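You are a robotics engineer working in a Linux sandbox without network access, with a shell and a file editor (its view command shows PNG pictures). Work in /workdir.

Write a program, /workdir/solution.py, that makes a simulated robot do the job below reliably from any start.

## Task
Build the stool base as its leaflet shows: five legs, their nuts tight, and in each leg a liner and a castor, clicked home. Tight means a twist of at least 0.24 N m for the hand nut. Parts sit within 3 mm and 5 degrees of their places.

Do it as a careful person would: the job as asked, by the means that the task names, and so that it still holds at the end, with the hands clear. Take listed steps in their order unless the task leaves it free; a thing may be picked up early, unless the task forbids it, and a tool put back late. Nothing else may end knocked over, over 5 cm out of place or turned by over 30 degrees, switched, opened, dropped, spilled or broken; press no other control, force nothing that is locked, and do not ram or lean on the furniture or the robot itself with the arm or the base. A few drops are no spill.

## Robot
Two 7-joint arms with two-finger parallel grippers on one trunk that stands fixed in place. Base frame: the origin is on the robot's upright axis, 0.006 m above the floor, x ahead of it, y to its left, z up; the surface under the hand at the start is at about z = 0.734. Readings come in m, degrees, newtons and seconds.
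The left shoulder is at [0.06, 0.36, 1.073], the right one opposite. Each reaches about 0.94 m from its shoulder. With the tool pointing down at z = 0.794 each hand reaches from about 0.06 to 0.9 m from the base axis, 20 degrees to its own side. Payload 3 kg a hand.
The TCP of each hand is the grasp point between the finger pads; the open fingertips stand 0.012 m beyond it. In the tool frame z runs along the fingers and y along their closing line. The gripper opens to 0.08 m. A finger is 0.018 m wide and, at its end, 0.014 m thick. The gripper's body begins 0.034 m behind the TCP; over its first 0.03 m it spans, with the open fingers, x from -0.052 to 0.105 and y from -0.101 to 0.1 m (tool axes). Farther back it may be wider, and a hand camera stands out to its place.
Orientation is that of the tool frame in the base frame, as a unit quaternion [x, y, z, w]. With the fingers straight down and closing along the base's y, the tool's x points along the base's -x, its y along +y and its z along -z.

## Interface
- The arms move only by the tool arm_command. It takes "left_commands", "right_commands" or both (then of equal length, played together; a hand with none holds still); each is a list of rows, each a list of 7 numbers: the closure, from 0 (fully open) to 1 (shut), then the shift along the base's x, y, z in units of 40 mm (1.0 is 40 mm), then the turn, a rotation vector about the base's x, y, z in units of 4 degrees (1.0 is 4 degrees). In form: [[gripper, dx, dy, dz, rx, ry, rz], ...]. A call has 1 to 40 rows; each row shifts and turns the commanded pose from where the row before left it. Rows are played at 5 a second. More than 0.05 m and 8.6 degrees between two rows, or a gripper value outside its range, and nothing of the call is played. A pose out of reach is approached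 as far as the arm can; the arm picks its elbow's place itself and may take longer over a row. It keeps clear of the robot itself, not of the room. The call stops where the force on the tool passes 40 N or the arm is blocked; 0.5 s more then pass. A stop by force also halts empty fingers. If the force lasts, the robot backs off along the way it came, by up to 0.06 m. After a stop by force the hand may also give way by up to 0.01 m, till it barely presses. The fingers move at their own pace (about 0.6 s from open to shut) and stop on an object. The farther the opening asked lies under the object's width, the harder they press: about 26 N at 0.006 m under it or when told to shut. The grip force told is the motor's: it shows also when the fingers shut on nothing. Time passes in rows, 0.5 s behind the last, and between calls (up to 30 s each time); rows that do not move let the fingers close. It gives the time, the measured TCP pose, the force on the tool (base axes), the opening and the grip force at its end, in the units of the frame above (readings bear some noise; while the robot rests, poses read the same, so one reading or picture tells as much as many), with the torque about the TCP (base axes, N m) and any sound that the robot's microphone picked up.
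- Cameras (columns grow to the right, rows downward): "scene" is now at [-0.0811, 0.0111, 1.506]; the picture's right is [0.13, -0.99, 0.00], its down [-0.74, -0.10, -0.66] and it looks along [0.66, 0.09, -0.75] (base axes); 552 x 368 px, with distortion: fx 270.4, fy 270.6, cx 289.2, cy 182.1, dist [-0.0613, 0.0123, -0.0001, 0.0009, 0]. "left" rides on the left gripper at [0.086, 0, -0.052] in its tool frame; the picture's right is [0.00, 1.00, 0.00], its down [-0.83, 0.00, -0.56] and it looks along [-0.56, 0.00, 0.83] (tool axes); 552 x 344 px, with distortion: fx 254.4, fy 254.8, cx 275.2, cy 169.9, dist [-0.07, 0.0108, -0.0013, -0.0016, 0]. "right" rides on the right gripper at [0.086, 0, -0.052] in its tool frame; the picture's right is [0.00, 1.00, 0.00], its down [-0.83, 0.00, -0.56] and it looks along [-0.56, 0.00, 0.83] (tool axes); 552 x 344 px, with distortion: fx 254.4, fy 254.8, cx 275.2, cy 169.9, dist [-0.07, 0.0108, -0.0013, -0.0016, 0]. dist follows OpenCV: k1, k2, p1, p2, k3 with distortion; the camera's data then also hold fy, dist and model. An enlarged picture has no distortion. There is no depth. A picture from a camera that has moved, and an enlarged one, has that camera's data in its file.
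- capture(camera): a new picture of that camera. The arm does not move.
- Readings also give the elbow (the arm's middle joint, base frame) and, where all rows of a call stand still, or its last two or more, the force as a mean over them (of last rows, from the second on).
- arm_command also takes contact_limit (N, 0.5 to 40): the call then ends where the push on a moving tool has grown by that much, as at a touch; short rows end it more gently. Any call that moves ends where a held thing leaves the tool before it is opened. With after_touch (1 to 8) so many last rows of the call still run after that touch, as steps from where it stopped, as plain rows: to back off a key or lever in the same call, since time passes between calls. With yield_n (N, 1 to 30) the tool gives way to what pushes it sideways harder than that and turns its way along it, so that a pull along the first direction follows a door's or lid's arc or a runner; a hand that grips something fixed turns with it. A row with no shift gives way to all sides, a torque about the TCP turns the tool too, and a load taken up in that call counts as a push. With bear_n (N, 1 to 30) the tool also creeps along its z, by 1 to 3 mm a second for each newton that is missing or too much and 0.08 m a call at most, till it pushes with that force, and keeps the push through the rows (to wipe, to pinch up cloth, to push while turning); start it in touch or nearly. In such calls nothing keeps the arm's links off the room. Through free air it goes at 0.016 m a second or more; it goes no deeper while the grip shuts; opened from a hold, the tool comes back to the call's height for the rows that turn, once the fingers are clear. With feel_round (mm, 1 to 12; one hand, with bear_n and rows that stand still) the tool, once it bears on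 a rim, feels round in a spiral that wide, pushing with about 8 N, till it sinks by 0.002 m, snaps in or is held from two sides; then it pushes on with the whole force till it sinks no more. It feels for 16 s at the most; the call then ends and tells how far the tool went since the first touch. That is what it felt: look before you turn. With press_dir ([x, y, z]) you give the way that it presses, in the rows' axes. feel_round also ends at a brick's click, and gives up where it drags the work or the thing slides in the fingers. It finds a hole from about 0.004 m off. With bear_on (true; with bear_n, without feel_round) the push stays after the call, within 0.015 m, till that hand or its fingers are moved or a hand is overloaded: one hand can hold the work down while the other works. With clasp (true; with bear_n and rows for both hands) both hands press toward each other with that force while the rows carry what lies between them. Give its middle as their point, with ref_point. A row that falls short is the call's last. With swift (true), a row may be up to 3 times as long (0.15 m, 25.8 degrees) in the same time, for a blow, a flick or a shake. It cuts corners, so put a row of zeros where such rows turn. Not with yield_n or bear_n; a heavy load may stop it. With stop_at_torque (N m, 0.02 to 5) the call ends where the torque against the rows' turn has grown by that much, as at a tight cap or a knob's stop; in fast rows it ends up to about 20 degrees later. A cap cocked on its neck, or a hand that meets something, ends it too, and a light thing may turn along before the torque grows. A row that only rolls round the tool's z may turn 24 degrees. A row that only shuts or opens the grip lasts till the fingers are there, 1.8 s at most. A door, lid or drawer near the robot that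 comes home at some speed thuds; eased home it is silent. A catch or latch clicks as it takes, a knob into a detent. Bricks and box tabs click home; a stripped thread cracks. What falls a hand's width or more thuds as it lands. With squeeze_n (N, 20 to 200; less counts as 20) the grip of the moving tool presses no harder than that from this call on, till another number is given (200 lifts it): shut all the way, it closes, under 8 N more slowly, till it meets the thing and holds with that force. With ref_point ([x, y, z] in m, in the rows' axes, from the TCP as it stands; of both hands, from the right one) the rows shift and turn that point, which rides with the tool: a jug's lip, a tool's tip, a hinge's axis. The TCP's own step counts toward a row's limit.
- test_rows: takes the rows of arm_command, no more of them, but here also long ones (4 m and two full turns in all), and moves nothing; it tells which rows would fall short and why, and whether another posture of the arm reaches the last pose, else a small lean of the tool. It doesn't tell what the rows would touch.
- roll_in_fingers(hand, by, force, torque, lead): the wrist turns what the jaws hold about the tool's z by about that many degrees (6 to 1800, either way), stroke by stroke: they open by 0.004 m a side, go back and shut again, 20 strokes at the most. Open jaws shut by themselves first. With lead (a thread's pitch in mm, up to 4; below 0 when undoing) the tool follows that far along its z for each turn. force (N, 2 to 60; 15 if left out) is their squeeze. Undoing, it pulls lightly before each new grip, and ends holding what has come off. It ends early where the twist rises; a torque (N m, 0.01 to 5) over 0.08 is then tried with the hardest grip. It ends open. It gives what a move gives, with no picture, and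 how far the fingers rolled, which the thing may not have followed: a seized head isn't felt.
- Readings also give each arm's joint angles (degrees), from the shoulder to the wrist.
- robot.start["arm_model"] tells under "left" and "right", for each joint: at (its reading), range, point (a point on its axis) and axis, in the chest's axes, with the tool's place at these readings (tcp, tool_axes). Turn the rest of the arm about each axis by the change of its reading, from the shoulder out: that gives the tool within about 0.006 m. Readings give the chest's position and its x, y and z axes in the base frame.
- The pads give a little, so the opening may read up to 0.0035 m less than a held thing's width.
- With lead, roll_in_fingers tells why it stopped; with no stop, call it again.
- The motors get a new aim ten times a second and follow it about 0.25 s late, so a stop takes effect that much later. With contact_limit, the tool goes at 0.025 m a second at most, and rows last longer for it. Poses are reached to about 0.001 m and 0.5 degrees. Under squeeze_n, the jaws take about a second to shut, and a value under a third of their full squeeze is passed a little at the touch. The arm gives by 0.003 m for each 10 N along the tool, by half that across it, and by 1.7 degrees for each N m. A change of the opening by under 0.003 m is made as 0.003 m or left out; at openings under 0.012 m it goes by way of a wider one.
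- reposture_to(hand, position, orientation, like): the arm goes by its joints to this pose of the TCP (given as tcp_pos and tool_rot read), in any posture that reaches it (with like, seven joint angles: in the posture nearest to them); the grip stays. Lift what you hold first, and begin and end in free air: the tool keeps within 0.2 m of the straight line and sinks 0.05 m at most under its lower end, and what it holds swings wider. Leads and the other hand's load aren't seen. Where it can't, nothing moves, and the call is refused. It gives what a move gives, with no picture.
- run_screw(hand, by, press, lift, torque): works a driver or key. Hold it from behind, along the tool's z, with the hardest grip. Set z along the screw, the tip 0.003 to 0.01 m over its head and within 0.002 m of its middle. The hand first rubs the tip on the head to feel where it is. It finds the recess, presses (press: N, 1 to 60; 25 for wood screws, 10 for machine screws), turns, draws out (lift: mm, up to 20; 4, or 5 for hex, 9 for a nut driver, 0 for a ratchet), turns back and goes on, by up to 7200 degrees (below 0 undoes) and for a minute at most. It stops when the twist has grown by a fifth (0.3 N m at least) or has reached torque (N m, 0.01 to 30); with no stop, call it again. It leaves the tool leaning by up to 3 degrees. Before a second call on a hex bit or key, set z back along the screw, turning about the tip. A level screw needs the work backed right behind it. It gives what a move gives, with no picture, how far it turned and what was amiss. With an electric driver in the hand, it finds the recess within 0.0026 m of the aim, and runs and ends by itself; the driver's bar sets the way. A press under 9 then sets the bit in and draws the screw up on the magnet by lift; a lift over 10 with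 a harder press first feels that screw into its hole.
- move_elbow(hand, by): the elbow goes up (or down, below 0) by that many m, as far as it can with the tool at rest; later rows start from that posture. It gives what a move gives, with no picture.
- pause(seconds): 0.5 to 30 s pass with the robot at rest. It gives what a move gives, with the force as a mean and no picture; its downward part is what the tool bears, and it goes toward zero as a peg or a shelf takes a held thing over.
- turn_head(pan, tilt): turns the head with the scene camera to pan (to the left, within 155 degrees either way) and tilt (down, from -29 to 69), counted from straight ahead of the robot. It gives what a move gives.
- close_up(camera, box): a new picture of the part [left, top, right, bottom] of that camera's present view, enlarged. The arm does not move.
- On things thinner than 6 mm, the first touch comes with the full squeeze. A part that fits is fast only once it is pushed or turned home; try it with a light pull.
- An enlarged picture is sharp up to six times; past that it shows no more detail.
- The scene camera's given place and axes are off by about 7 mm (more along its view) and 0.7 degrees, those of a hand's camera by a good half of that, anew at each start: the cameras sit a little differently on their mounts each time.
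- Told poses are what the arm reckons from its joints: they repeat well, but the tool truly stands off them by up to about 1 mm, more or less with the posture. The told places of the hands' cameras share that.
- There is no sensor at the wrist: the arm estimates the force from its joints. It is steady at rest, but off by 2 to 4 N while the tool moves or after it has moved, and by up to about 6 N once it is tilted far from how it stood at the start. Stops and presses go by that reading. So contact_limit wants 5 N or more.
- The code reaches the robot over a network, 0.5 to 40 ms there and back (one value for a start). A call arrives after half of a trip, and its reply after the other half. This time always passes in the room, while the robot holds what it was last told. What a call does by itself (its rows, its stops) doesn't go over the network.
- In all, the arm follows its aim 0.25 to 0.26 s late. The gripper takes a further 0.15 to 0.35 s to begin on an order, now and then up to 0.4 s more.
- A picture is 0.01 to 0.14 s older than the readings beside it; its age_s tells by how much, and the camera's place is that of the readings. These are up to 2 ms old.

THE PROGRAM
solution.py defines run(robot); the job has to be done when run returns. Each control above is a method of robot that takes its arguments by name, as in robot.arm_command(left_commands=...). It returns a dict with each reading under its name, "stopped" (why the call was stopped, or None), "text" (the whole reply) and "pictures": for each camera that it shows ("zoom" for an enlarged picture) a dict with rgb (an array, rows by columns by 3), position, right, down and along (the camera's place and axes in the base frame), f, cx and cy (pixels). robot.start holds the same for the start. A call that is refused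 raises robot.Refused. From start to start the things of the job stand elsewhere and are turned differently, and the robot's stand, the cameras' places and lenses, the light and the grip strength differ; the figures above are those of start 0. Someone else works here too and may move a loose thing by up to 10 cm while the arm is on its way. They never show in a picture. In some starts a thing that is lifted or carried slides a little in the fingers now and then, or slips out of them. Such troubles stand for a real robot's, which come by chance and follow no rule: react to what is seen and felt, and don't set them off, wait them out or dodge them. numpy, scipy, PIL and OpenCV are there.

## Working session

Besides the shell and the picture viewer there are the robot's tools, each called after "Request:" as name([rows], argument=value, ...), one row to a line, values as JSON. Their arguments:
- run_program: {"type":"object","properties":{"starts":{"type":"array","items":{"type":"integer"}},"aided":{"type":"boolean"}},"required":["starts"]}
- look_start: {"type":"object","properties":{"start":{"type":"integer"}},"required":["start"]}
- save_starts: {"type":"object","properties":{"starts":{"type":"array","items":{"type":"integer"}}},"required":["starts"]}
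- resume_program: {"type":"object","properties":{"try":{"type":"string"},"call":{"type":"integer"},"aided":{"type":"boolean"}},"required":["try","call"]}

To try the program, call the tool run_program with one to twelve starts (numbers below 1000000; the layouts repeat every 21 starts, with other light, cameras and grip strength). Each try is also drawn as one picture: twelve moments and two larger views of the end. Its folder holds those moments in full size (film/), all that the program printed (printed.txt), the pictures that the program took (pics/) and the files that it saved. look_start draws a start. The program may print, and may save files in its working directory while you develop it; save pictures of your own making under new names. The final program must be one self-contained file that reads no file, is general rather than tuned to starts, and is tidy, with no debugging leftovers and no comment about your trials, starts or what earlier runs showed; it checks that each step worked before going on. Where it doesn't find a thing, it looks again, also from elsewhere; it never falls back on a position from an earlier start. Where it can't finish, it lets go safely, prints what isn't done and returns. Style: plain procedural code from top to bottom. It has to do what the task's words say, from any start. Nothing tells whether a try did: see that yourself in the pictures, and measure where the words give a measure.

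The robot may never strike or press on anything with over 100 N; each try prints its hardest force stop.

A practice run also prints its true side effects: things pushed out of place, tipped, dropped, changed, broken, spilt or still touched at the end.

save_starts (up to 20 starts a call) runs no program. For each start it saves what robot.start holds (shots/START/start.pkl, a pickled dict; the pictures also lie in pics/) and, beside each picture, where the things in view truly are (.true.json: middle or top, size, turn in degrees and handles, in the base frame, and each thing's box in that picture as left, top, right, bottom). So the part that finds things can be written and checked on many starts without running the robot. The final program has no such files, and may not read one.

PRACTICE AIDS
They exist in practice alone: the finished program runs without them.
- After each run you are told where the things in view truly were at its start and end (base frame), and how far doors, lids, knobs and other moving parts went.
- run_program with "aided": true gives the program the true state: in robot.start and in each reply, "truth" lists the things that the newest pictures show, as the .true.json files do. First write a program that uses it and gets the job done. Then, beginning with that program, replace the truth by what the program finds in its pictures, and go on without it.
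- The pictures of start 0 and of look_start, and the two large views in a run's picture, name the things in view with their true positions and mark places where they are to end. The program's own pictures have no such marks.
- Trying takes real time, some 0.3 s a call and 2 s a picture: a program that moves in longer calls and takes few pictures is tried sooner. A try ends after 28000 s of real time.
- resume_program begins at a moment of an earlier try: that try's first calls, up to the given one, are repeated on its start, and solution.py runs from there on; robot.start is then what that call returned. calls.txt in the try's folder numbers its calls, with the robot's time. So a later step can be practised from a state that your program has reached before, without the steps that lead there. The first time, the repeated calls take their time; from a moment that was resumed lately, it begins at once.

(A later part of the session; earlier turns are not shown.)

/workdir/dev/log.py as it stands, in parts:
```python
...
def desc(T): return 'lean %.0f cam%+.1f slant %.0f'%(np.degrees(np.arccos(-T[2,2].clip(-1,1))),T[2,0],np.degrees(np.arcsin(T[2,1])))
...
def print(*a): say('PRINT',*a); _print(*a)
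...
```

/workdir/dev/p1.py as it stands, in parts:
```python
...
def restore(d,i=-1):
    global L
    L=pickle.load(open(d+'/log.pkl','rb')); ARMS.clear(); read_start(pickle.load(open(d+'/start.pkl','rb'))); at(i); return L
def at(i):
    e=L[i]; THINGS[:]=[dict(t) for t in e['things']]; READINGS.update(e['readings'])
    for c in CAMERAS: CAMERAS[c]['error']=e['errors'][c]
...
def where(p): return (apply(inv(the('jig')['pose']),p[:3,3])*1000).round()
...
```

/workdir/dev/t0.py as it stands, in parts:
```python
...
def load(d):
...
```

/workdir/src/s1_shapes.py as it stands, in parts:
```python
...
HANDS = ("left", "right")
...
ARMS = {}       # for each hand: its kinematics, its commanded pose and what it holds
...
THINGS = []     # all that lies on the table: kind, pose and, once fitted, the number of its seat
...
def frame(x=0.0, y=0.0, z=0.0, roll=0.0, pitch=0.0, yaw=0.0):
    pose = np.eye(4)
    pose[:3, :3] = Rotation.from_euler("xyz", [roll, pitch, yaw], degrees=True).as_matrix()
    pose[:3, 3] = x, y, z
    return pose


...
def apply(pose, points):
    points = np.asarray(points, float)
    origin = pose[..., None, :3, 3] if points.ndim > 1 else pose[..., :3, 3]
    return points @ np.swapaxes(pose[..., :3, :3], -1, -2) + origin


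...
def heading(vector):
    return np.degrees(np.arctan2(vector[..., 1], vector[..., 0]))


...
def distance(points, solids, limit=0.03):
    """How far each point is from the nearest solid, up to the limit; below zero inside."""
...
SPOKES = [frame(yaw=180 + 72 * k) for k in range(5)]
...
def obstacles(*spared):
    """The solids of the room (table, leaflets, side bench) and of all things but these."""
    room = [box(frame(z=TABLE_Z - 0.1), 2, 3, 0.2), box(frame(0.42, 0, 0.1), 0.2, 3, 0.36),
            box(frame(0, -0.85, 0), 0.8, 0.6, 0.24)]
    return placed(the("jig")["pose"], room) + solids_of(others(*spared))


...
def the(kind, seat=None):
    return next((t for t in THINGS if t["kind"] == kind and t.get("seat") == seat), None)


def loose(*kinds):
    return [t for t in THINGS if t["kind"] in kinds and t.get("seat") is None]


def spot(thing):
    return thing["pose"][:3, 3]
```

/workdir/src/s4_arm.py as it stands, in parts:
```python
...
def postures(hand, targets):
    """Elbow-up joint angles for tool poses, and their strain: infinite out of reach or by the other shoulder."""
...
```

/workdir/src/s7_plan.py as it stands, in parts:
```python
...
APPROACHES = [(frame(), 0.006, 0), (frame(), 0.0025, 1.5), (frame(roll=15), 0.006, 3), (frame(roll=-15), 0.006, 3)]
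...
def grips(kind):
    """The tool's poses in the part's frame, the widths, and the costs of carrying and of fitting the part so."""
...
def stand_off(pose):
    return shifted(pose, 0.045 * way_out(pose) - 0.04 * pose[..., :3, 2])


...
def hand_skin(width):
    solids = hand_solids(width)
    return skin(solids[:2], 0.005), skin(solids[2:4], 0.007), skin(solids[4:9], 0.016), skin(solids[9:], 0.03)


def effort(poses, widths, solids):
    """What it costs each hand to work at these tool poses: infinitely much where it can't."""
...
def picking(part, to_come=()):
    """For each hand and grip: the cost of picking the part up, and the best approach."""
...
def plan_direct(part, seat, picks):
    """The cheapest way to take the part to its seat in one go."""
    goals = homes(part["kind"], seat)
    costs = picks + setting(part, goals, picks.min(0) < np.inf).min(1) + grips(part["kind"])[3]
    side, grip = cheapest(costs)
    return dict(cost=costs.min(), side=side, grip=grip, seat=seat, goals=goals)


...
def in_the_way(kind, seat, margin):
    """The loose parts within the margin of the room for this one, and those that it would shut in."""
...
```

```bash
cd /workdir/dev; ./o 024_start2160 "PLAN|PRINT|GONE|inspect.*leg|STOP|TEXT" 170 | sed -n 1,50p; cat sv.py
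```

```text
#44 inspect v26 leg [-65 -363 12] 0.74>0.71 moved 4 seat None err [0.3 -0.2 -1] tilt 0/0
#48 inspect v28 leg [14 -242 13] 0.72>0.59 moved 4 seat None err [-0.2 0.7 -0.4] tilt 0/0
#52 inspect v30 leg [-135 -363 12] 0.79>0.66 moved 1 seat None err [0.4 -0.9 -0.9] tilt 0/0
#56 inspect v32 leg [-205 -363 12] 0.78>0.65 moved 3 seat None err [-0.6 -0.5 -1.1] tilt 0/0
#60 inspect v34 leg [197 -245 13] 0.70>0.60 moved 0 seat None err [0.3 -0.6 -0.6] tilt 0/0
#124 PLAN leg 2 leg [197 -245 13] right cost 0.7 grip [-30 0 3] 32 0 lean 0 cam+0.0 -> 2 lean 0 cam+0.0 8s
#177 PLAN leg 3 leg [14 -242 13] right cost 0.6 grip [-30 0 3] 32 0 lean 0 cam-0.0 -> 3 lean 0 cam-0.0 9s
#232 PLAN leg 4 castor [-3 128 23] right cost 4.0 grip [0 -16 0] 50 0 lean 0 cam-0.0 -> None lean 0 cam+0.0 14s
#258 PLAN leg 4 leg [-65 -363 12] right cost 0.6 grip [-30 0 3] 32 0 lean 0 cam+0.0 -> 4 lean 0 cam-0.0 12s
#317 PLAN leg 1 leg [-135 -363 12] right cost 1.7 grip [-32 0 5] 32 0 lean 20 cam+0.3 -> 1 lean 20 cam+0.3 2s
#384 PLAN NUDGE leg 0 leg [-205 -363 12] right cost 1.4 [-31.2 18] lean 30 cam+0.5 slant -0
#404 inspect v97 leg [-226 -345 6] 0.65>0.17 moved 7 seat None GONE err [-92.5 23.7 -7] tilt 61/0
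#404 PRINT leg 1: no way was found to bring a leg there
#415 inspect v105 leg [-146 26 27] 0.00>0.08 moved 30 seat None GONE err [-95.8 -109 -10.7] tilt 25/0
#419 inspect v107 leg [-38 126 42] 0.62>0.26 moved 20 seat None GONE err [3.2 -0.8 5.1] tilt 0/0
#423 inspect v109 leg [110 78 38] 0.70>0.55 moved 25 seat 3 GONE err [0.7 0 0.3] tilt 6/0
#427 inspect v111 leg [-136 -376 12] 0.69>0.64 moved 3 seat None err [-0.4 -0.4 -0.7] tilt 0/0
#427 PLAN leg 0 leg [-136 -376 12] right cost 1.7 grip [-32 0 5] 32 0 lean 20 cam+0.3 -> 0 lean 20 cam+0.3 0s
#484 PLAN nut 2 nut [99 277 33] left cost 0.0 grip [0 0 6] 30 0 lean 0 cam+0.0 -> 2 lean 0 cam+0.0 4s
#585 PLAN nut 3 nut [23 277 33] left cost 0.0 grip [0 0 6] 30 0 lean 0 cam+0.0 -> 3 lean 0 cam-0.0 3s
#690 PLAN nut 4 nut [-53 278 33] left cost 0.3 grip [1 1 7] 30 0 lean 10 cam+0.2 -> 4 lean 10 cam+0.2 1s
#791 PLAN nut 1 nut [-129 278 33] left cost 1.0 grip [1 1 8] 30 0 lean 20 cam+0.3 -> 1 lean 20 cam+0.3 1s
#896 PLAN nut 0 nut [-205 278 33] left cost 2.8 grip [0 1 8] 30 0 lean 30 cam+0.5 -> 0 lean 30 cam+0.5 0s
#1001 PLAN liner 2 liner [99 336 29] left cost 0.5 grip [1 0 11] 26 0 lean 10 cam+0.2 -> 2 lean 10 cam+0.2 7s
#1067 PLAN liner 3 liner [23 337 29] left cost 0.1 grip [0 0 9] 26 0 lean 0 cam+0.0 -> 3 lean 0 cam-0.0 4s
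#1128 PLAN liner 4 liner [-53 336 29] left cost 0.6 grip [1 1 11] 26 0 lean 10 cam+0.2 -> 4 lean 10 cam+0.2 2s
#1186 PLAN liner 1 liner [-129 337 29] left cost 1.5 grip [1 -1 12] 26 0 lean 20 cam-0.3 -> 1 lean 20 cam-0.3 1s
#1292 PLAN liner 0 liner [-205 337 29] left cost 2.0 grip [0 0 12] 26 0 lean 38 cam+0.6 -> 0 lean 38 cam+0.6 0s
#1364 PLAN castor 2 castor [-38 400 55] left cost 0.6 grip [-13 0 0] 45 0 lean 10 cam+0.2 -> 2 lean 10 cam+0.2 5s
#1402 TEXT heard: snap
#1407 PLAN castor 3 castor [65 -190 23] right cost 4.3 grip [0 0 0] 50 0 lean 30 cam+0.5 -> 3 lean 61 cam-0.8 slant 15 2s
#1446 TEXT heard: snap
#1451 PLAN castor 4 castor [-169 217 23] left cost 4.7 grip [0 -16 0] 50 0 lean 30 cam+0.5 -> 4 lean 61 cam-0.8 slant 15 2s
#1487 TEXT heard: snap
#1492 PLAN castor 1 castor [-65 509 14] left cost 4.7 grip [-13 0 0] 45 3 lean 15 cam+0.3 slant -1 -> 1 lean 40 cam-0.6 1s
#1528 TEXT heard: snap
#1533 PLAN castor 0 castor [171 363 23] left cost 6.1 grip [0 -16 0] 50 0 lean 15 cam+0.3 -> None lean 15 cam+0.3 10s
#1564 PLAN castor 0 castor [-159 110 23] left cost 3.8 grip [0 0 0] 50 0 lean 30 cam+0.5 -> 0 lean 60 cam-0.9 2s
#1597 TEXT heard: snap
#1604 PRINT The stool base is built.
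import sys; sys.argv[0]='x'
exec(open('p1.py').read())
ims=[]
for a in sys.argv[1:]:
    if '_' in a: L=restore(glob.glob('../runs/'+a+'*')[0]); continue
    raw=a.endswith('r'); i=int(a.rstrip('r')); at(i); held=[t for t in THINGS]; at(min(i+1,len(L)-1)); v=vw(i)
    if v['camera']!='scene':
        nxt=tool(v['camera']); READINGS.update(v['readings']); now=tool(v['camera'])
        for t in THINGS[2:]:
            if opening(v['camera'])<.052 and READINGS[v['camera']+'_grip_force']>10 and norm(spot(t)-nxt[:3,3])<(.065 if t['kind']=='leg' else .025) and t.get('seat') is None and abs(spot(t)[2]-nxt[2,3])<.02: t['pose']=now@inv(nxt)@t['pose']
    im=draw(v,[] if raw else [t for t in THINGS if t['kind']!='jig'],sc=1,gam=.7); cv2.putText(im,a,(5,20),0,.6,(255,255,0),2); ims.append(cv2.resize(im,(552,344)))
mont(ims,3,'/tmp/a.png')
```

```bash
cd /workdir/dev; python3 sv.py 024_start2160 96 97 98 107 108 109 110 111 112; cat > q.py <<'E'
exec(open('p1.py').read())
restore('../runs/024_start2160',95)
p=loose('leg')[0]; print(where(p['pose']),spot(p),heading(p['pose'][:3,0]),spot(the('jig')),heading(the('jig')['pose'][:3,0]))
picks,ap=picking(p); print(picks.min(1))
print(in_the_way('leg',0,.008))
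print(plan_direct(p,0,picks)['cost'])
for t in THINGS: print(t['kind'],where(t['pose']),t.get('seat'))
E
python3 q.py
```

```text
[ -41. -128.   36.] [ 0.51 -0.13  0.78] -103.31196039578798 [ 0.54 -0.    0.74] 4.670464280968299
[0.03 0.  ]
([], [])
0.547879699808912
hub [ 0. -0. -0.] None
jig [0. 0. 0.] None
leg [-42. 127.  37.] 4
leg [109.  79.  38.] 3
leg [ -41. -128.   36.] None
leg [-205. -363.   12.] None
leg [110. -79.  37.] 2
castor [171. 363.  23.] None
castor [-169.  217.   23.] None
castor [-65. 509.  14.] None
castor [  65. -190.   23.] None
castor [-38. 400.  55.] None
liner [ 23. 337.  29.] None
liner [-53. 336.  29.] None
liner [ 99. 336.  29.] None
liner [-129.  337.   29.] None
liner [-205.  337.   29.] None
nut [-53. 278.  33.] None
nut [ 23. 277.  33.] None
nut [ 99. 277.  33.] None
nut [-129.  278.   33.] None
nut [-205.  278.   33.] None
```

View /tmp/a.png

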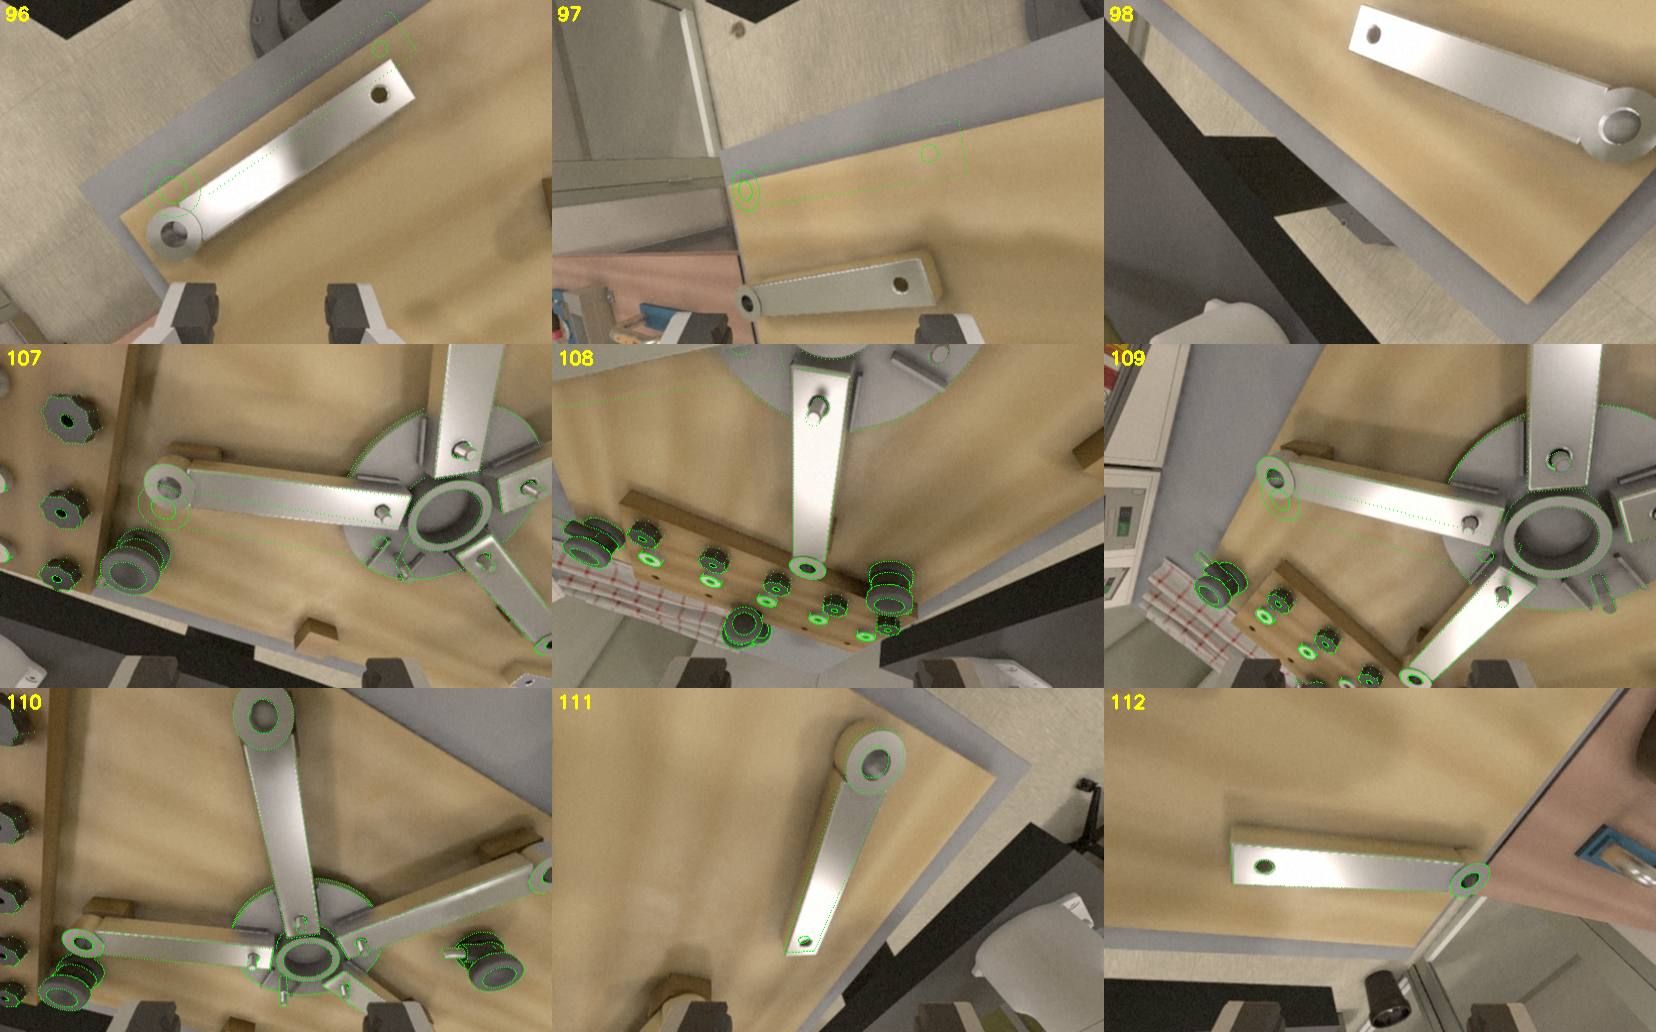

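```bash
cd /workdir/dev; cat > q.py <<'E'
exec(open('p1.py').read())
restore('../runs/024_start2160',96)
p=loose('leg')[0]; print(where(p['pose']),spot(p),heading(p['pose'][:3,0]),spot(the('jig')),heading(the('jig')['pose'][:3,0]))
picks,ap=picking(p); print(picks.min(1))
b,s=in_the_way('leg',0,.008); print([(t['kind'],where(t['pose'])) for t in b],[(t['kind'],where(t['pose'])) for t in s])
print(plan_direct(p,0,picks)['cost'])
poses,w,c,_=grips('leg'); P=p['pose']@poses
for h in HANDS: print(h,postures(h,P)[1].min(),postures(h,stand_off(P))[1].min())
print(effort(P,w+.012,obstacles(p)).min(1)); print(effort(P,w+.012,[]).min(1))
print(apply(inv(the('jig')['pose']),spot(p)), (inv(the('jig')['pose'])@p['pose'])[2])
E
python3 q.py
```

```text
[-205. -363.   12.] [ 0.37 -0.38  0.75] -85.12522625738133 [ 0.54 -0.    0.74] 4.670464280968299
[inf inf]
[] []
inf
left inf inf
right 0.2397128299722006 0.42963975507969293
[inf inf]
[ inf 1.08]
[-0.21 -0.36  0.01] [0.   0.   1.   0.01]
```

```bash
cd /workdir/dev; cat >> q.py <<'E'
e=effort(P,w+.012,[])[1]
for i in np.argsort(e)[:12]:
    print(i,e[i].round(1),(poses[i][:3,3]*1000).round(),desc(P[i]),P[i][:3,2].round(2),postures('right',P[i][None])[0].round())
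    for k,pts in enumerate(hand_skin(w[i]+.012)):
        g=[distance(apply(P[i],pts),[s],.02).min() for s in obstacles(p)]; print('   ',k,np.argmin(g),round(min(g)*1000,1),end='')
    print()
S=obstacles(p)
print([(i,where(s[0]),np.round(s[1],3)) for i,s in enumerate(S[:5])])
for t in THINGS: print(t['kind'],where(t['pose']),t.get('seat'))
E
python3 q.py | tail -48 | head -32
```

```text
[-0.21 -0.36  0.01] [0.   0.   1.   0.01]
113 1.1 [46.  0.  6.] lean 40 cam+0.6 slant 0 [-0.05  0.64 -0.77] [[-24.  20.   0. 151.  53.  45.  11.]]
    0 10 3.2    1 10 12.9    2 10 17.8    3 2 -15.7
114 1.1 [46.  0.  6.] lean 40 cam-0.6 slant -0 [-0.05  0.64 -0.77] [[ -24.   20.   -0.  151.   53.   45. -169.]]
    0 10 3.2    1 10 12.9    2 0 4.4    3 2 -15.7
99 1.2 [31.  0.  6.] lean 40 cam-0.6 slant -0 [-0.05  0.64 -0.77] [[ -22.   20.   -0.  152.   56.   44. -169.]]
    0 10 3.2    1 10 12.9    2 0 4.4    3 2 -0.7
85 1.4 [16.  0.  6.] lean 40 cam-0.6 slant -0 [-0.05  0.64 -0.77] [[ -19.   19.    0.  153.   58.   44. -170.]]
    0 10 3.2    1 10 12.9    2 10 2.0    3 2 14.3
1 1.5 [-64.   0.   6.] lean 50 cam+0.8 slant -0 [ 0.07 -0.76 -0.64] [[ 27.  22.  -0. 152. -63.  52.  -7.]]
    0 10 3.2    1 10 11.1    2 10 5.4    3 0 20.0
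0 1.9 [-64.   0.   6.] lean 50 cam-0.8 slant 0 [ 0.07 -0.76 -0.64] [[  27.   22.   -0.  152.  -63.   52. -187.]]
    0 10 3.2    1 10 11.1    2 0 -13.5    3 0 20.0
2 inf [-61.   0.   6.] lean 40 cam-0.6 slant 0 [ 0.05 -0.64 -0.77] [[  21.   18.   -0.  155.  -67.   42. -189.]]
    0 10 3.2    1 10 12.9    2 10 -4.4    3 0 20.0
3 inf [-61.   0.   6.] lean 40 cam+0.6 slant -0 [ 0.05 -0.64 -0.77] [[ 21.  18.   0. 155. -67.  42.  -9.]]
    0 10 3.2    1 10 12.9    2 10 17.8    3 0 20.0
8 inf [-59.   0.   4.] lean 10 cam-0.2 slant 0 [ 0.01 -0.17 -0.98] [[  -2.   16.    0.  158.  -75.   10. -201.]]
    0 10 3.2    1 10 16.3    2 0 20.0    3 0 20.0
9 inf [-59.   0.   4.] lean 10 cam+0.2 slant -0 [ 0.01 -0.17 -0.98] [[ -2.  16.   0. 158. -75.  10. -21.]]
    0 10 3.2    1 10 16.3    2 0 20.0    3 0 20.0
10 inf [-60.   0.   3.] lean 0 cam+0.0 slant 0 [ 0.  0. -1.] [[  8.  13.   0. 158.   0.  -2.  93.]]
    0 10 3.2    1 10 16.7    2 0 20.0    3 0 20.0
11 inf [-60.   0.   3.] lean 0 cam-0.0 slant -0 [ 0.  0. -1.] [[  8.  13.   0. 158.   0.  -2. -87.]]
    0 10 3.2    1 10 16.7    2 0 20.0    3 0 20.0
[(0, array([   0.,    0., -112.]), array([1. , 1.5, 0.1, 0. , 0. ])), (1, array([420.,   0., 100.]), array([0.1 , 1.5 , 0.18, 0.  , 0.  ])), (2, array([   0., -850.,    0.]), array([0.4 , 0.3 , 0.12, 0.  , 0.  ])), (3, array([ 0., -0., 20.]), array([0.08, 0.08, 0.  , 1.  , 0.  ])), (4, array([ 0., -0., 34.]), array([0.03, 0.03, 0.01, 1.  , 0.  ]))]
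hub [ 0. -0. -0.] None
jig [0. 0. 0.] None
leg [-42. 127.  37.] 4
leg [109.  79.  38.] 3
leg [ -40. -129.   37.] 1
leg [-205. -363.   12.] None
```

```bash
cd /workdir/dev; cat > q.py <<'E'
exec(open('p1.py').read())
restore('../runs/024_start2160',96)
p=loose('leg')[0]
print(ARMS['right']['range'],ARMS['right']['point'],ARMS['right']['rest'][:3,3])
poses,w,c,_=grips('leg')
for turn,gap,ex in APPROACHES[2:]+[(frame(roll=r),.006,3) for r in(-22,22)]:
  P=p['pose']@poses@turn
  e=effort(P,w+.012,[])[1]
  print()
  for i in np.argsort(e)[:8]:
    if e[i]==np.inf: break
    print(i,e[i].round(1),(poses[i][:3,3]*1000).round(),desc(P[i]),P[i][:3,2].round(2),postures('right',P[i][None])[0].round(),end='')
    for k,pts in enumerate(hand_skin(w[i]+.012)):
        g=[distance(apply(P[i],pts),[s],.02).min() for s in obstacles(p)]; print('   ',np.argmin(g),round(min(g)*1000,1),end='')
    print()
E
python3 q.py; python3 - <<'E'
import pickle,glob,numpy as np,json
r=[]
for f in glob.glob('/workdir/shots/*/pics/*scene*.true.json'):
    T=json.load(open(f)); T=T if isinstance(T,list) else T.get('things',T)
    h=[t for t in T if 'hub' in t['name']]
    if h: r.append((int(f.split('/')[3])%21,int(f.split('/')[3]),*np.round(h[0]['centre'],3)))
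r.sort()
seen=set()
for x in r:
    k=(x[0],round(x[2],2))
    if k not in seen: seen.add(k); print(x[0],x[1],x[2],x[3],end=' | ')
E
```

```text
[[-164.  164.]
 [ -99.   99.]
 [-164.  164.]
 [   6.  174.]
 [-164.  164.]
 [ -33.  179.]
 [-209.  119.]] [[ 0.06 -0.36  1.07]
 [ 0.06 -0.36  1.07]
 [-0.01 -0.36  1.38]
 [ 0.07 -0.36  1.4 ]
 [ 0.45 -0.38  1.28]
 [ 0.45 -0.38  1.28]
 [ 0.54 -0.38  1.18]] [ 0.54 -0.38  1.08]

111 1.1 [44.  0.  6.] lean 33 cam+0.5 slant -13 [-0.3   0.46 -0.84] [[-18.  20.  -0. 150.  31.  42.  34.]]    10 -4.5    10 6.5    10 12.9    2 0.8
113 1.2 [46.  0.  6.] lean 42 cam+0.6 slant -11 [-0.31  0.6  -0.74] [[-23.  23.  -0. 145.  33.  52.  27.]]    10 -3.7    10 5.9    10 9.1    2 -14.1
97 1.2 [29.  0.  6.] lean 33 cam+0.5 slant -13 [-0.3   0.46 -0.84] [[-16.  19.  -0. 151.  33.  41.  34.]]    10 -4.5    10 6.5    10 12.9    2 15.8
83 1.3 [14.  0.  6.] lean 33 cam+0.5 slant -13 [-0.3   0.46 -0.84] [[-14.  19.   0. 151.  35.  41.  34.]]    10 -4.5    10 6.5    10 12.9    0 20.0
109 1.3 [43.  0.  5.] lean 25 cam+0.3 slant -14 [-0.29  0.31 -0.91] [[-14.  17.   0. 154.  25.  33.  44.]]    10 -5.2    10 7.0    10 16.3    0 20.0
71 1.4 [-1.  0.  6.] lean 33 cam+0.5 slant -13 [-0.3   0.46 -0.84] [[-11.  19.  -0. 152.  38.  40.  34.]]    10 -4.5    10 6.5    10 12.9    0 20.0
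95 1.4 [28.  0.  5.] lean 25 cam+0.3 slant -14 [-0.29  0.31 -0.91] [[-12.  17.  -0. 154.  27.  32.  45.]]    10 -5.2    10 7.0    10 16.3    0 20.0
59 1.4 [-16.   0.   6.] lean 33 cam+0.5 slant -13 [-0.3   0.46 -0.84] [[ -8.  18.  -0. 153.  40.  40.  34.]]    10 -4.5    10 6.5    10 12.9    0 20.0

112 1.1 [44.  0.  6.] lean 33 cam-0.5 slant 13 [-0.3   0.46 -0.84] [[ -18.   20.    0.  150.   31.   42. -146.]]    10 -4.5    10 6.5    2 11.0    2 0.8
114 1.2 [46.  0.  6.] lean 42 cam-0.6 slant 11 [-0.31  0.6  -0.74] [[ -23.   23.    0.  145.   33.   52. -153.]]    10 -3.7    10 5.9    0 -1.0    2 -14.1
98 1.2 [29.  0.  6.] lean 33 cam-0.5 slant 13 [-0.3   0.46 -0.84] [[ -16.   19.   -0.  151.   33.   41. -146.]]    10 -4.5    10 6.5    10 12.9    2 15.8
99 1.2 [31.  0.  6.] lean 42 cam-0.6 slant 11 [-0.31  0.6  -0.74] [[ -20.   23.   -0.  146.   35.   51. -153.]]    10 -3.7    10 5.9    0 -1.0    2 0.9
85 1.2 [16.  0.  6.] lean 42 cam-0.6 slant 11 [-0.31  0.6  -0.74] [[ -18.   22.   -0.  147.   38.   50. -153.]]    10 -3.7    10 5.9    10 -1.1    2 15.9
84 1.3 [14.  0.  6.] lean 33 cam-0.5 slant 13 [-0.3   0.46 -0.84] [[ -14.   19.    0.  151.   35.   41. -146.]]    10 -4.5    10 6.5    10 4.6    0 20.0
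110 1.3 [43.  0.  5.] lean 25 cam-0.3 slant 14 [-0.29  0.31 -0.91] [[ -14.   17.    0.  154.   25.   33. -136.]]    10 -5.2    10 7.0    2 15.0    0 20.0
3 1.4 [-61.   0.   6.] lean 42 cam+0.6 slant 11 [-0.21 -0.64 -0.74] [[ 21.  21.   0. 150. -45.  48. -26.]]    10 -3.7    10 5.9    10 9.1    0 20.0

110 1.3 [43.  0.  5.] lean 29 cam-0.3 slant 21 [-0.4   0.28 -0.87] [[ -15.   19.    0.  150.   16.   40. -128.]]    10 -5.6    10 3.1    10 4.1    0 20.0
112 1.3 [44.  0.  6.] lean 37 cam-0.5 slant 19 [-0.41  0.43 -0.8 ] [[ -18.   22.    0.  146.   22.   48. -139.]]    10 -5.8    10 2.9    10 1.6    2 3.1
98 1.3 [29.  0.  6.] lean 37 cam-0.5 slant 19 [-0.41  0.43 -0.8 ] [[ -16.   21.   -0.  147.   24.   47. -139.]]    10 -5.8    10 2.9    10 1.6    2 18.1
96 1.3 [28.  0.  5.] lean 29 cam-0.3 slant 21 [-0.4   0.28 -0.87] [[ -12.   19.   -0.  151.   18.   39. -128.]]    10 -5.6    10 3.1    10 4.1    0 20.0
84 1.3 [14.  0.  6.] lean 37 cam-0.5 slant 19 [-0.41  0.43 -0.8 ] [[ -14.   21.    0.  148.   26.   46. -139.]]    10 -5.8    10 2.9    10 0.9    0 20.0
82 1.4 [13.  0.  5.] lean 29 cam-0.3 slant 21 [-0.4   0.28 -0.87] [[ -10.   19.    0.  151.   20.   39. -127.]]    10 -5.6    10 3.1    10 4.1    0 20.0
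108 1.4 [44.  0.  4.] lean 24 cam-0.2 slant 22 [-0.39  0.13 -0.91] [[ -12.   18.    0.  153.    5.   33. -113.]]    10 -6.0    10 3.3    10 6.5    0 20.0
5 1.4 [-59.   0.   6.] lean 37 cam+0.5 slant 19 [-0.33 -0.49 -0.8 ] [[ 16.  20.   0. 150. -33.  45. -42.]]    10 -5.8    10 2.9    10 1.6    0 20.0

109 1.3 [43.  0.  5.] lean 29 cam+0.3 slant -21 [-0.4   0.28 -0.87] [[-15.  19.   0. 150.  16.  40.  52.]]    10 -5.6    10 3.1    10 4.1    0 20.0
111 1.3 [44.  0.  6.] lean 37 cam+0.5 slant -19 [-0.41  0.43 -0.8 ] [[-18.  22.  -0. 146.  22.  48.  41.]]    10 -5.8    10 2.9    10 1.6    2 3.1
97 1.3 [29.  0.  6.] lean 37 cam+0.5 slant -19 [-0.41  0.43 -0.8 ] [[-16.  21.   0. 147.  24.  47.  41.]]    10 -5.8    10 2.9    10 1.6    2 18.1
95 1.3 [28.  0.  5.] lean 29 cam+0.3 slant -21 [-0.4   0.28 -0.87] [[-12.  19.  -0. 151.  18.  39.  52.]]    10 -5.6    10 3.1    10 4.1    0 20.0
83 1.3 [14.  0.  6.] lean 37 cam+0.5 slant -19 [-0.41  0.43 -0.8 ] [[-14.  21.   0. 148.  26.  46.  41.]]    10 -5.8    10 2.9    10 1.6    0 20.0
71 1.4 [-1.  0.  6.] lean 37 cam+0.5 slant -19 [-0.41  0.43 -0.8 ] [[-11.  21.  -0. 149.  29.  46.  42.]]    10 -5.8    10 2.9    10 1.6    0 20.0
81 1.4 [13.  0.  5.] lean 29 cam+0.3 slant -21 [-0.4   0.28 -0.87] [[-10.  19.   0. 151.  20.  39.  53.]]    10 -5.6    10 3.1    10 4.1    0 20.0
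107 1.4 [44.  0.  4.] lean 24 cam+0.2 slant -22 [-0.39  0.13 -0.91] [[-12.  18.  -0. 153.   5.  33.  67.]]    10 -6.0    10 3.3    10 6.5    0 20.0
```

```bash
cd /workdir/dev; ./o 024_start2126 . 220 | awk '/PLAN liner/{c++} c>=1&&c<=4' | cut -c1-200 | head -70; cat pp.py
```

```text
#923 PLAN liner 2 liner [-129 337 29] left cost 3.0 grip [0 0 9] 26 0 lean 0 cam+0.0 -> None lean 0 cam-0.0 21s
#926 confirm v171 liner True 0.83 [-0.5 0.7 0 0 0 0] err [-0.9 1.7 -0.4] tilt 0/0
#934 hold v172 0.57 n159 [-0.4 0.5 0 0 -0.5 0] open 0.0248 err [0.5 0.7 -0.9] tilt 1/0
#937 hold v173 0.59 n158 [-0.2 0 0.1 -0.1 -0.2 -0.1] open 0.0248 err [1 1.3 -0.9] tilt 0/0
#946 push p11 short 0.9 from [0.7 0] end [0.5 0 0.9 -0.1 -0.3 0.1] F [1.8 -2.4 6.9] open 24.8 1:4 1:6 1:7
#950 confirm v174 liner True 0.77 [0.1 0.5 0.2 0.1 0 0] err [0.6 0.9 -0.5] tilt 0/0
#954 inspect v175 liner [-160 -114 21] 0.59>0.76 moved 0 seat None err [0.5 1 -0.3] tilt 0/0
#954 PLAN liner 2 liner [-160 -114 21] right cost 1.4 grip [-1 0 12] 26 0 lean 30 cam+0.5 -> 2 lean 30 cam+0.5 5s
#958 confirm v177 liner True 0.78 [-1 -2 0.2 0 0 0] err [-0.6 -1 0] tilt 0/0
#968 hold v178 0.59 n132 [0.6 0.4 -0.1 0.1 0.4 0] open 0.0242 err [0.9 -1.9 0.6] tilt 1/0
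#969 sight v179 0.07 n138 [0 0 0 0]
#972 hold v180 0.66 n131 [0 -0.1 0 -0.1 0.3 0] open 0.0242 err [1.4 -1.7 0.8] tilt 1/0
#973 sight v181 0.07 n201 [0 0 0 0]
#1002 push p12 short 15.8 from [-0.1 -0.4] end [-2.4 -0.4 15.8 0.1 -0.3 0] F [2.7 2.4 7.4] open 24.2 16:4 16:4 16:6 16:6 16:7 16:7 16:8 16:7 16:8 16:7 16:7 16:8 16:7 16:7 16:7 16:7 16:7 16:8 16:7 16:7
#1005 hold v182 0.57 n131 [-0.2 0 -0.2 0 0.2 0] open 0.0242 err [1 -1.2 0.4] tilt 0/0
#1006 sight v183 0.08 n138 [0 0 0 0]
#1009 hold v184 0.65 n133 [0.3 0.1 0.2 0.1 0.2 0.1] open 0.0242 err [0.8 -1.8 0.1] tilt 0/0
#1010 sight v185 0.06 n195 [0 0 0 0]
#1034 push p13 short 15.2 from [0 -0.1] end [-2.6 -0.2 15.2 0.1 -0.4 -0.1] F [3 2.2 6.9] open 23.2 16:4 16:5 16:6 16:7 16:7 16:7 16:7 16:7 16:7 16:6 16:8 16:8 16:8 16:7 16:6 16:7 16:9 15:8 15:8 15:9 1
#1037 hold v186 0.54 n126 [-0.3 -0.6 -0.7 -0.3 0 -0.1] open 0.0232 err [0.7 -1.2 -0.2] tilt 0/0
#1038 sight v187 0.08 n138 [0 0 0 0]
#1041 hold v188 0.64 n128 [0 0.3 -0.4 -0.1 0.1 -0.1] open 0.0232 err [0.5 -1 0.5] tilt 0/0
#1042 sight v189 0.07 n199 [0 0 0 0]
#1066 push p14 short 15.8 from [-0.3 0] end [-2.6 -0.2 15.8 0.4 -0.2 0] F [2.3 0 8.2] open 23.2 16:4 16:5 16:6 16:7 16:7 16:8 16:7 16:8 16:7 16:7 16:7 16:8 16:8 16:6 16:8 16:8 16:9 16:9 16:8 16:8 16:8
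#1069 hold v190 0.54 n127 [-0.1 0.3 0.1 -0.2 -0.1 -0.1] open 0.0232 err [1 -1.5 0.6] tilt 0/0
#1070 sight v191 0.08 n140 [0 0 0 0]
#1073 hold v192 0.63 n127 [0.1 -0.2 -0.1 0 0.2 0] open 0.0232 err [0.6 -1.3 1] tilt 0/0
#1074 sight v193 0.07 n203 [0 0 0 0]
#1102 push p15 short 16.0 from [0.3 0.8] end [-2.6 0.1 16 0.2 -0.2 0.2] F [1.7 3.6 8.2] open 23.2 16:5 16:5 16:6 16:7 16:6 16:8 16:8 16:8 16:7 16:7 16:7 16:7 16:7 16:6 16:8 16:8 16:8 16:8 16:9 16:7 16
#1103 PRINT liner 3: the liner could not be set in place
#1106 hold v194 0.68 n127 [0.1 0.3 -0.2 0 -0.1 0] open 0.0232 err [0.1 -0.9 1.1] tilt 0/0
#1109 hold v195 0.58 n126 [-0.2 -0.2 0.1 0.1 0.1 0.1] open 0.0232 err [0.4 -1.1 1.1] tilt 0/0
#1113 push p16 short 0.8 from [0 0.1] end [0.2 0.4 0.8 0.1 -0.1 -0.2] F [-2.1 -2.2 7.4] open 23.2 1:7
#1117 confirm v196 liner True 0.78 [-0.3 0.6 -0.1 0 0 0] err [-0.9 -1.4 0.7] tilt 0/0
#1121 inspect v197 liner [-161 -115 21] 0.58>0.64 moved 1 seat None err [-0.6 -0.6 -0.3] tilt 0/0
#1128 PLAN liner 2 liner [-161 -115 21] right cost 2.5 grip [0 1 12] 26 0 lean 30 cam+0.5 -> 2 lean 30 cam+0.5 4s
#1131 confirm v205 liner True 0.77 [-0.3 -0.5 0.2 0 0 0] err [-0.8 -1.1 -0.1] tilt 0/0
#1143 hold v206 0.56 n125 [0.9 0.1 -1 -0.2 0.5 -0.1] open 0.0232 err [1.1 -2 0.1] tilt 1/1
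#1144 sight v207 0.54 n139 [4.6 1.9 0.1 0]
#1147 hold v208 0.65 n125 [-0.1 0 0.1 -0.2 0 -0.1] open 0.0232 err [0.6 -1.4 1.2] tilt 0/1
#1148 sight v209 0.62 n195 [0.1 0 0 0]
#1169 push p17 short -0.4 from [-0.2 -0.2] end [-1.5 -0.8 -0.4 0 0.2 -0.1] F [-2 -2.4 29.4] open 23.2 9:3 7:5 7:9 6:12 0:7 -0:12 -0:16 -0:19 -0:22 -0:28 -0:26 -0:29
#1173 confirm v210 liner True 0.82 [-1.2 -0.4 0 0 0 0] err [0.1 -1.2 0.8] tilt 0/0
#1176 confirm v211 liner True 0.79 [-0.9 0.5 -0.1 0 0 0] err [-0.8 -0.7 0.7] tilt 0/0
#1193 push p18 short -0.5 from [0.3 0] end [0.1 -0.4 -0.5 0 0 0] F [1.1 1.6 32.9] open 0.0 -0:4 -0:8 -0:11 -0:15 -0:18 -0:22 -1:26 -1:28 -1:30 -1:31 -1:33
#1197 confirm v212 liner True 0.80 [0 -0.3 -0.1 0 0 0] err [0.2 -1 0.6] tilt 0/0
#1197 DONE liner 2 wall 2799
#1197 PLAN liner 3 liner [-205 337 29] left cost 1.9 grip [0 0 12] 26 0 lean 38 cam+0.6 -> 3 lean 38 cam+0.6 2s
#1201 confirm v213 liner True 0.88 [-0.5 0.6 0.1 0 0 0] err [-0.6 1.8 -0.3] tilt 0/0
#1213 hold v214 0.61 n112 [-0.5 0.1 -0.3 0.5 0.4 0.4] open 0.0232 err [0.4 0.6 -0.7] tilt 1/1
#1214 sight v215 0.57 n138 [0.7 -0.8 0.2 0]
#1217 hold v216 0.57 n112 [-0.1 0.3 -0.6 0.1 0.1 0.1] open 0.0232 err [0.3 1 -0.3] tilt 0/1
#1218 sight v217 0.60 n163 [-0.1 0 0.2 0]
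#1243 push p19 short -0.7 from [0.1 0.2] end [-0.5 0.3 -0.7 0.2 0.4 -0.2] F [0.5 1.7 30.6] open 23.2 14:3 14:5 14:6 14:6 13:8 12:10 10:12 10:16 9:18 8:21 6:20 3:21 -0:19 -0:22 -0:26 -0:27 -0:26 -1:31
#1247 confirm v218 liner True 0.86 [-0.7 0.9 -0.1 0 0 0] err [0.6 1.1 0] tilt 0/0
#1250 confirm v219 liner True 0.84 [0.2 -0.5 0 0 0 0] err [0.8 0.6 0] tilt 0/0
#1271 push p20 short -0.5 from [0.2 0] end [0.2 -0.1 -0.5 0.2 0 0] F [2.1 0.7 32.4] open 0.0 -0:5 -0:9 -0:10 -0:14 -0:18 -0:23 -1:26 -1:28 -1:30 -1:31 -1:32
#1275 confirm v220 liner True 0.84 [-0.2 -0.1 0 0 0 0] err [0.6 0.5 0] tilt 0/0
#1275 DONE liner 3 wall 2943
import pickle,numpy as np,glob,re,sys,cv2
K=('leg','nut','liner','castor'); im=np.full((520,1600,3),255,np.uint8); ZM=(40,12,20,25)
def px(i,z,f): return np.c_[i*400+20+(np.array(z)+4)/(ZM[i]+4)*370,340-np.array(f)*10].astype(np.int32)
for i in range(4):
    for f in range(0,31,10): cv2.polylines(im,[px(i,[-4,ZM[i]],[f,f])],0,(200,200,200))
    for z in range(0,ZM[i]+1,5): cv2.polylines(im,[px(i,[z,z],[-17,32])],0,(200,200,200)); cv2.putText(im,str(z),tuple(px(i,[z],[32.5])[0]),0,.4,(0,0,0))
    for r in range(0,5): cv2.polylines(im,[px(i,[-4,ZM[i]],[-17+3*r]*2)],0,(220,220,220))
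for d in sorted(glob.glob('../runs/%s*'%sys.argv[1])):
    P=pickle.load(open(d+'/push.pkl','rb')); kind=None; held=False
    for l in open(d+'/out.txt'):
        m=re.search(r'PLAN \w+ \d (\w+).*-> (\w+)',l)
        if m: kind=m[1] if m[2]!='None' else None
        if ' hold ' in l: held=True
        if 'confirm' in l: held=False
        m=re.search(r'push p(\d+)',l)
        if m and held and kind:
            A=P[int(m[1])][:-1]; i=K.index(kind); c=tuple(np.random.randint(0,200,3).tolist())
            if A[0,2]<ZM[i]+1: cv2.polylines(im,[px(i,A[:,2],A[:,8]),px(i,A[:,2],-17+3*np.hypot(A[:,0],A[:,1]).clip(0,5))],0,c,1,cv2.LINE_AA)
cv2.imwrite('/tmp/a.png',im)
```

```bash
cd /workdir/dev; ./o 024_start2126 . 220 | awk '/PLAN leg 2/{c=1} /PLAN leg 3/{c=0} c' | cut -c1-160; ./o 024_start2126 "PRINT|inspect.*leg|STOP|TEXT" 150; cat > q.py <<'E'
exec(open('p1.py').read())
restore('../runs/024_start2126',0)
last=None
for i in range(len(L)):
    at(i); p=the('leg',2)
    if p:
        d=(apply(p['pose'],(.08,0,.012))-apply(the('jig')['pose']@SPOKES[2],(.215,0,.048)))*1000
        if last is None or norm(d-last)>.2: print(i,d.round(1),(spot(the('hub'))-spot(the('jig')))*1000)
        last=d
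E
python3 q.py
```

```text
#133 PLAN leg 2 leg [156 -345 14] right cost 2.4 grip [-59 0 4] 32 0 lean 10 cam-0.2 -> 2 lean 10 cam-0.2 6s
#137 confirm v72 leg True 0.53 [0.2 -1 0.1 -0.1 0.2 -0.3] err [0 -0.9 0.6] tilt 0/0
#144 hold v73 0.59 n68 [-0.2 0 -0.2 -0.5 -0.4 0.2] open 0.0319 err [0.6 -1.2 1.1] tilt 1/0
#145 sight v74 0.45 n345 [-0.8 -2.1 0.4 -0.1]
#148 hold v75 0.62 n68 [-0.2 -0.1 -0.1 -0.3 0 -0.1] open 0.0319 err [0 -1.4 1.8] tilt 1/0
#149 sight v76 0.41 n653 [0.3 0.4 0.9 0.5]
#176 push p0 short 5.1 from [0.1 0.2] end [0.2 -1.2 5.1 0.3 0 -0.2] F [-2.7 -1.5 7.5] open 31.9 23:4 23:5 5:3 5:4 5:5 5:8
#180 confirm v77 leg True 0.33 [-0.8 0.4 -0.1 -0.1 -0.2 0.1] err [-0.7 0.2 4.5] tilt 0/0
#184 inspect v78 leg [109 -81 38] 0.62>0.53 moved 4 seat 2 err [-0.8 -0.2 0.6] tilt 0/0
#184 DONE leg 2 wall 546
#44 inspect v26 leg [5 -363 13] 0.69>0.59 moved 2 seat None err [-0.9 -0.1 -0.1] tilt 0/0
#48 inspect v28 leg [-250 -236 11] 0.75>0.61 moved 2 seat None err [-1.1 -0.5 0.7] tilt 22/22
#52 inspect v30 leg [-65 -363 14] 0.60>0.59 moved 4 seat None err [-0.4 -0.6 0.1] tilt 0/0
#56 inspect v32 leg [-138 -264 14] 0.73>0.56 moved 1 seat None err [-0.4 -0.2 0] tilt 0/0
#60 inspect v34 leg [156 -345 14] 0.63>0.56 moved 1 seat None err [-0.3 0.1 0.4] tilt 0/0
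#184 inspect v78 leg [109 -81 38] 0.62>0.53 moved 4 seat 2 err [-0.8 -0.2 0.6] tilt 0/0
#317 inspect v98 leg [-40 127 38] 0.66>0.62 moved 4 seat 4 err [0.1 0.4 0.4] tilt 0/0
#372 inspect v106 leg [-42 -131 37] 0.45>0.61 moved 5 seat 1 err [-0.7 -0.8 -0.3] tilt 0/0
#1103 PRINT liner 3: the liner could not be set in place
#1511 TEXT heard: snap
#1578 TEXT heard: snap
#1623 TEXT heard: snap
#1666 TEXT heard: snap
#1684 STOP reposture_to stopped (left hand): the held thing left the tool; the commanded pose is now the measured one
#1684 PRINT castor 2: the castor has slipped out of the fingers
#1737 TEXT heard: snap
#1743 PRINT The stool base is built.
80 [-0.3 -1.2  2.2] [-0.31 -2.33  1.11]
208 [4.3 0.7 2.3] [-0.3   0.    0.45]
```

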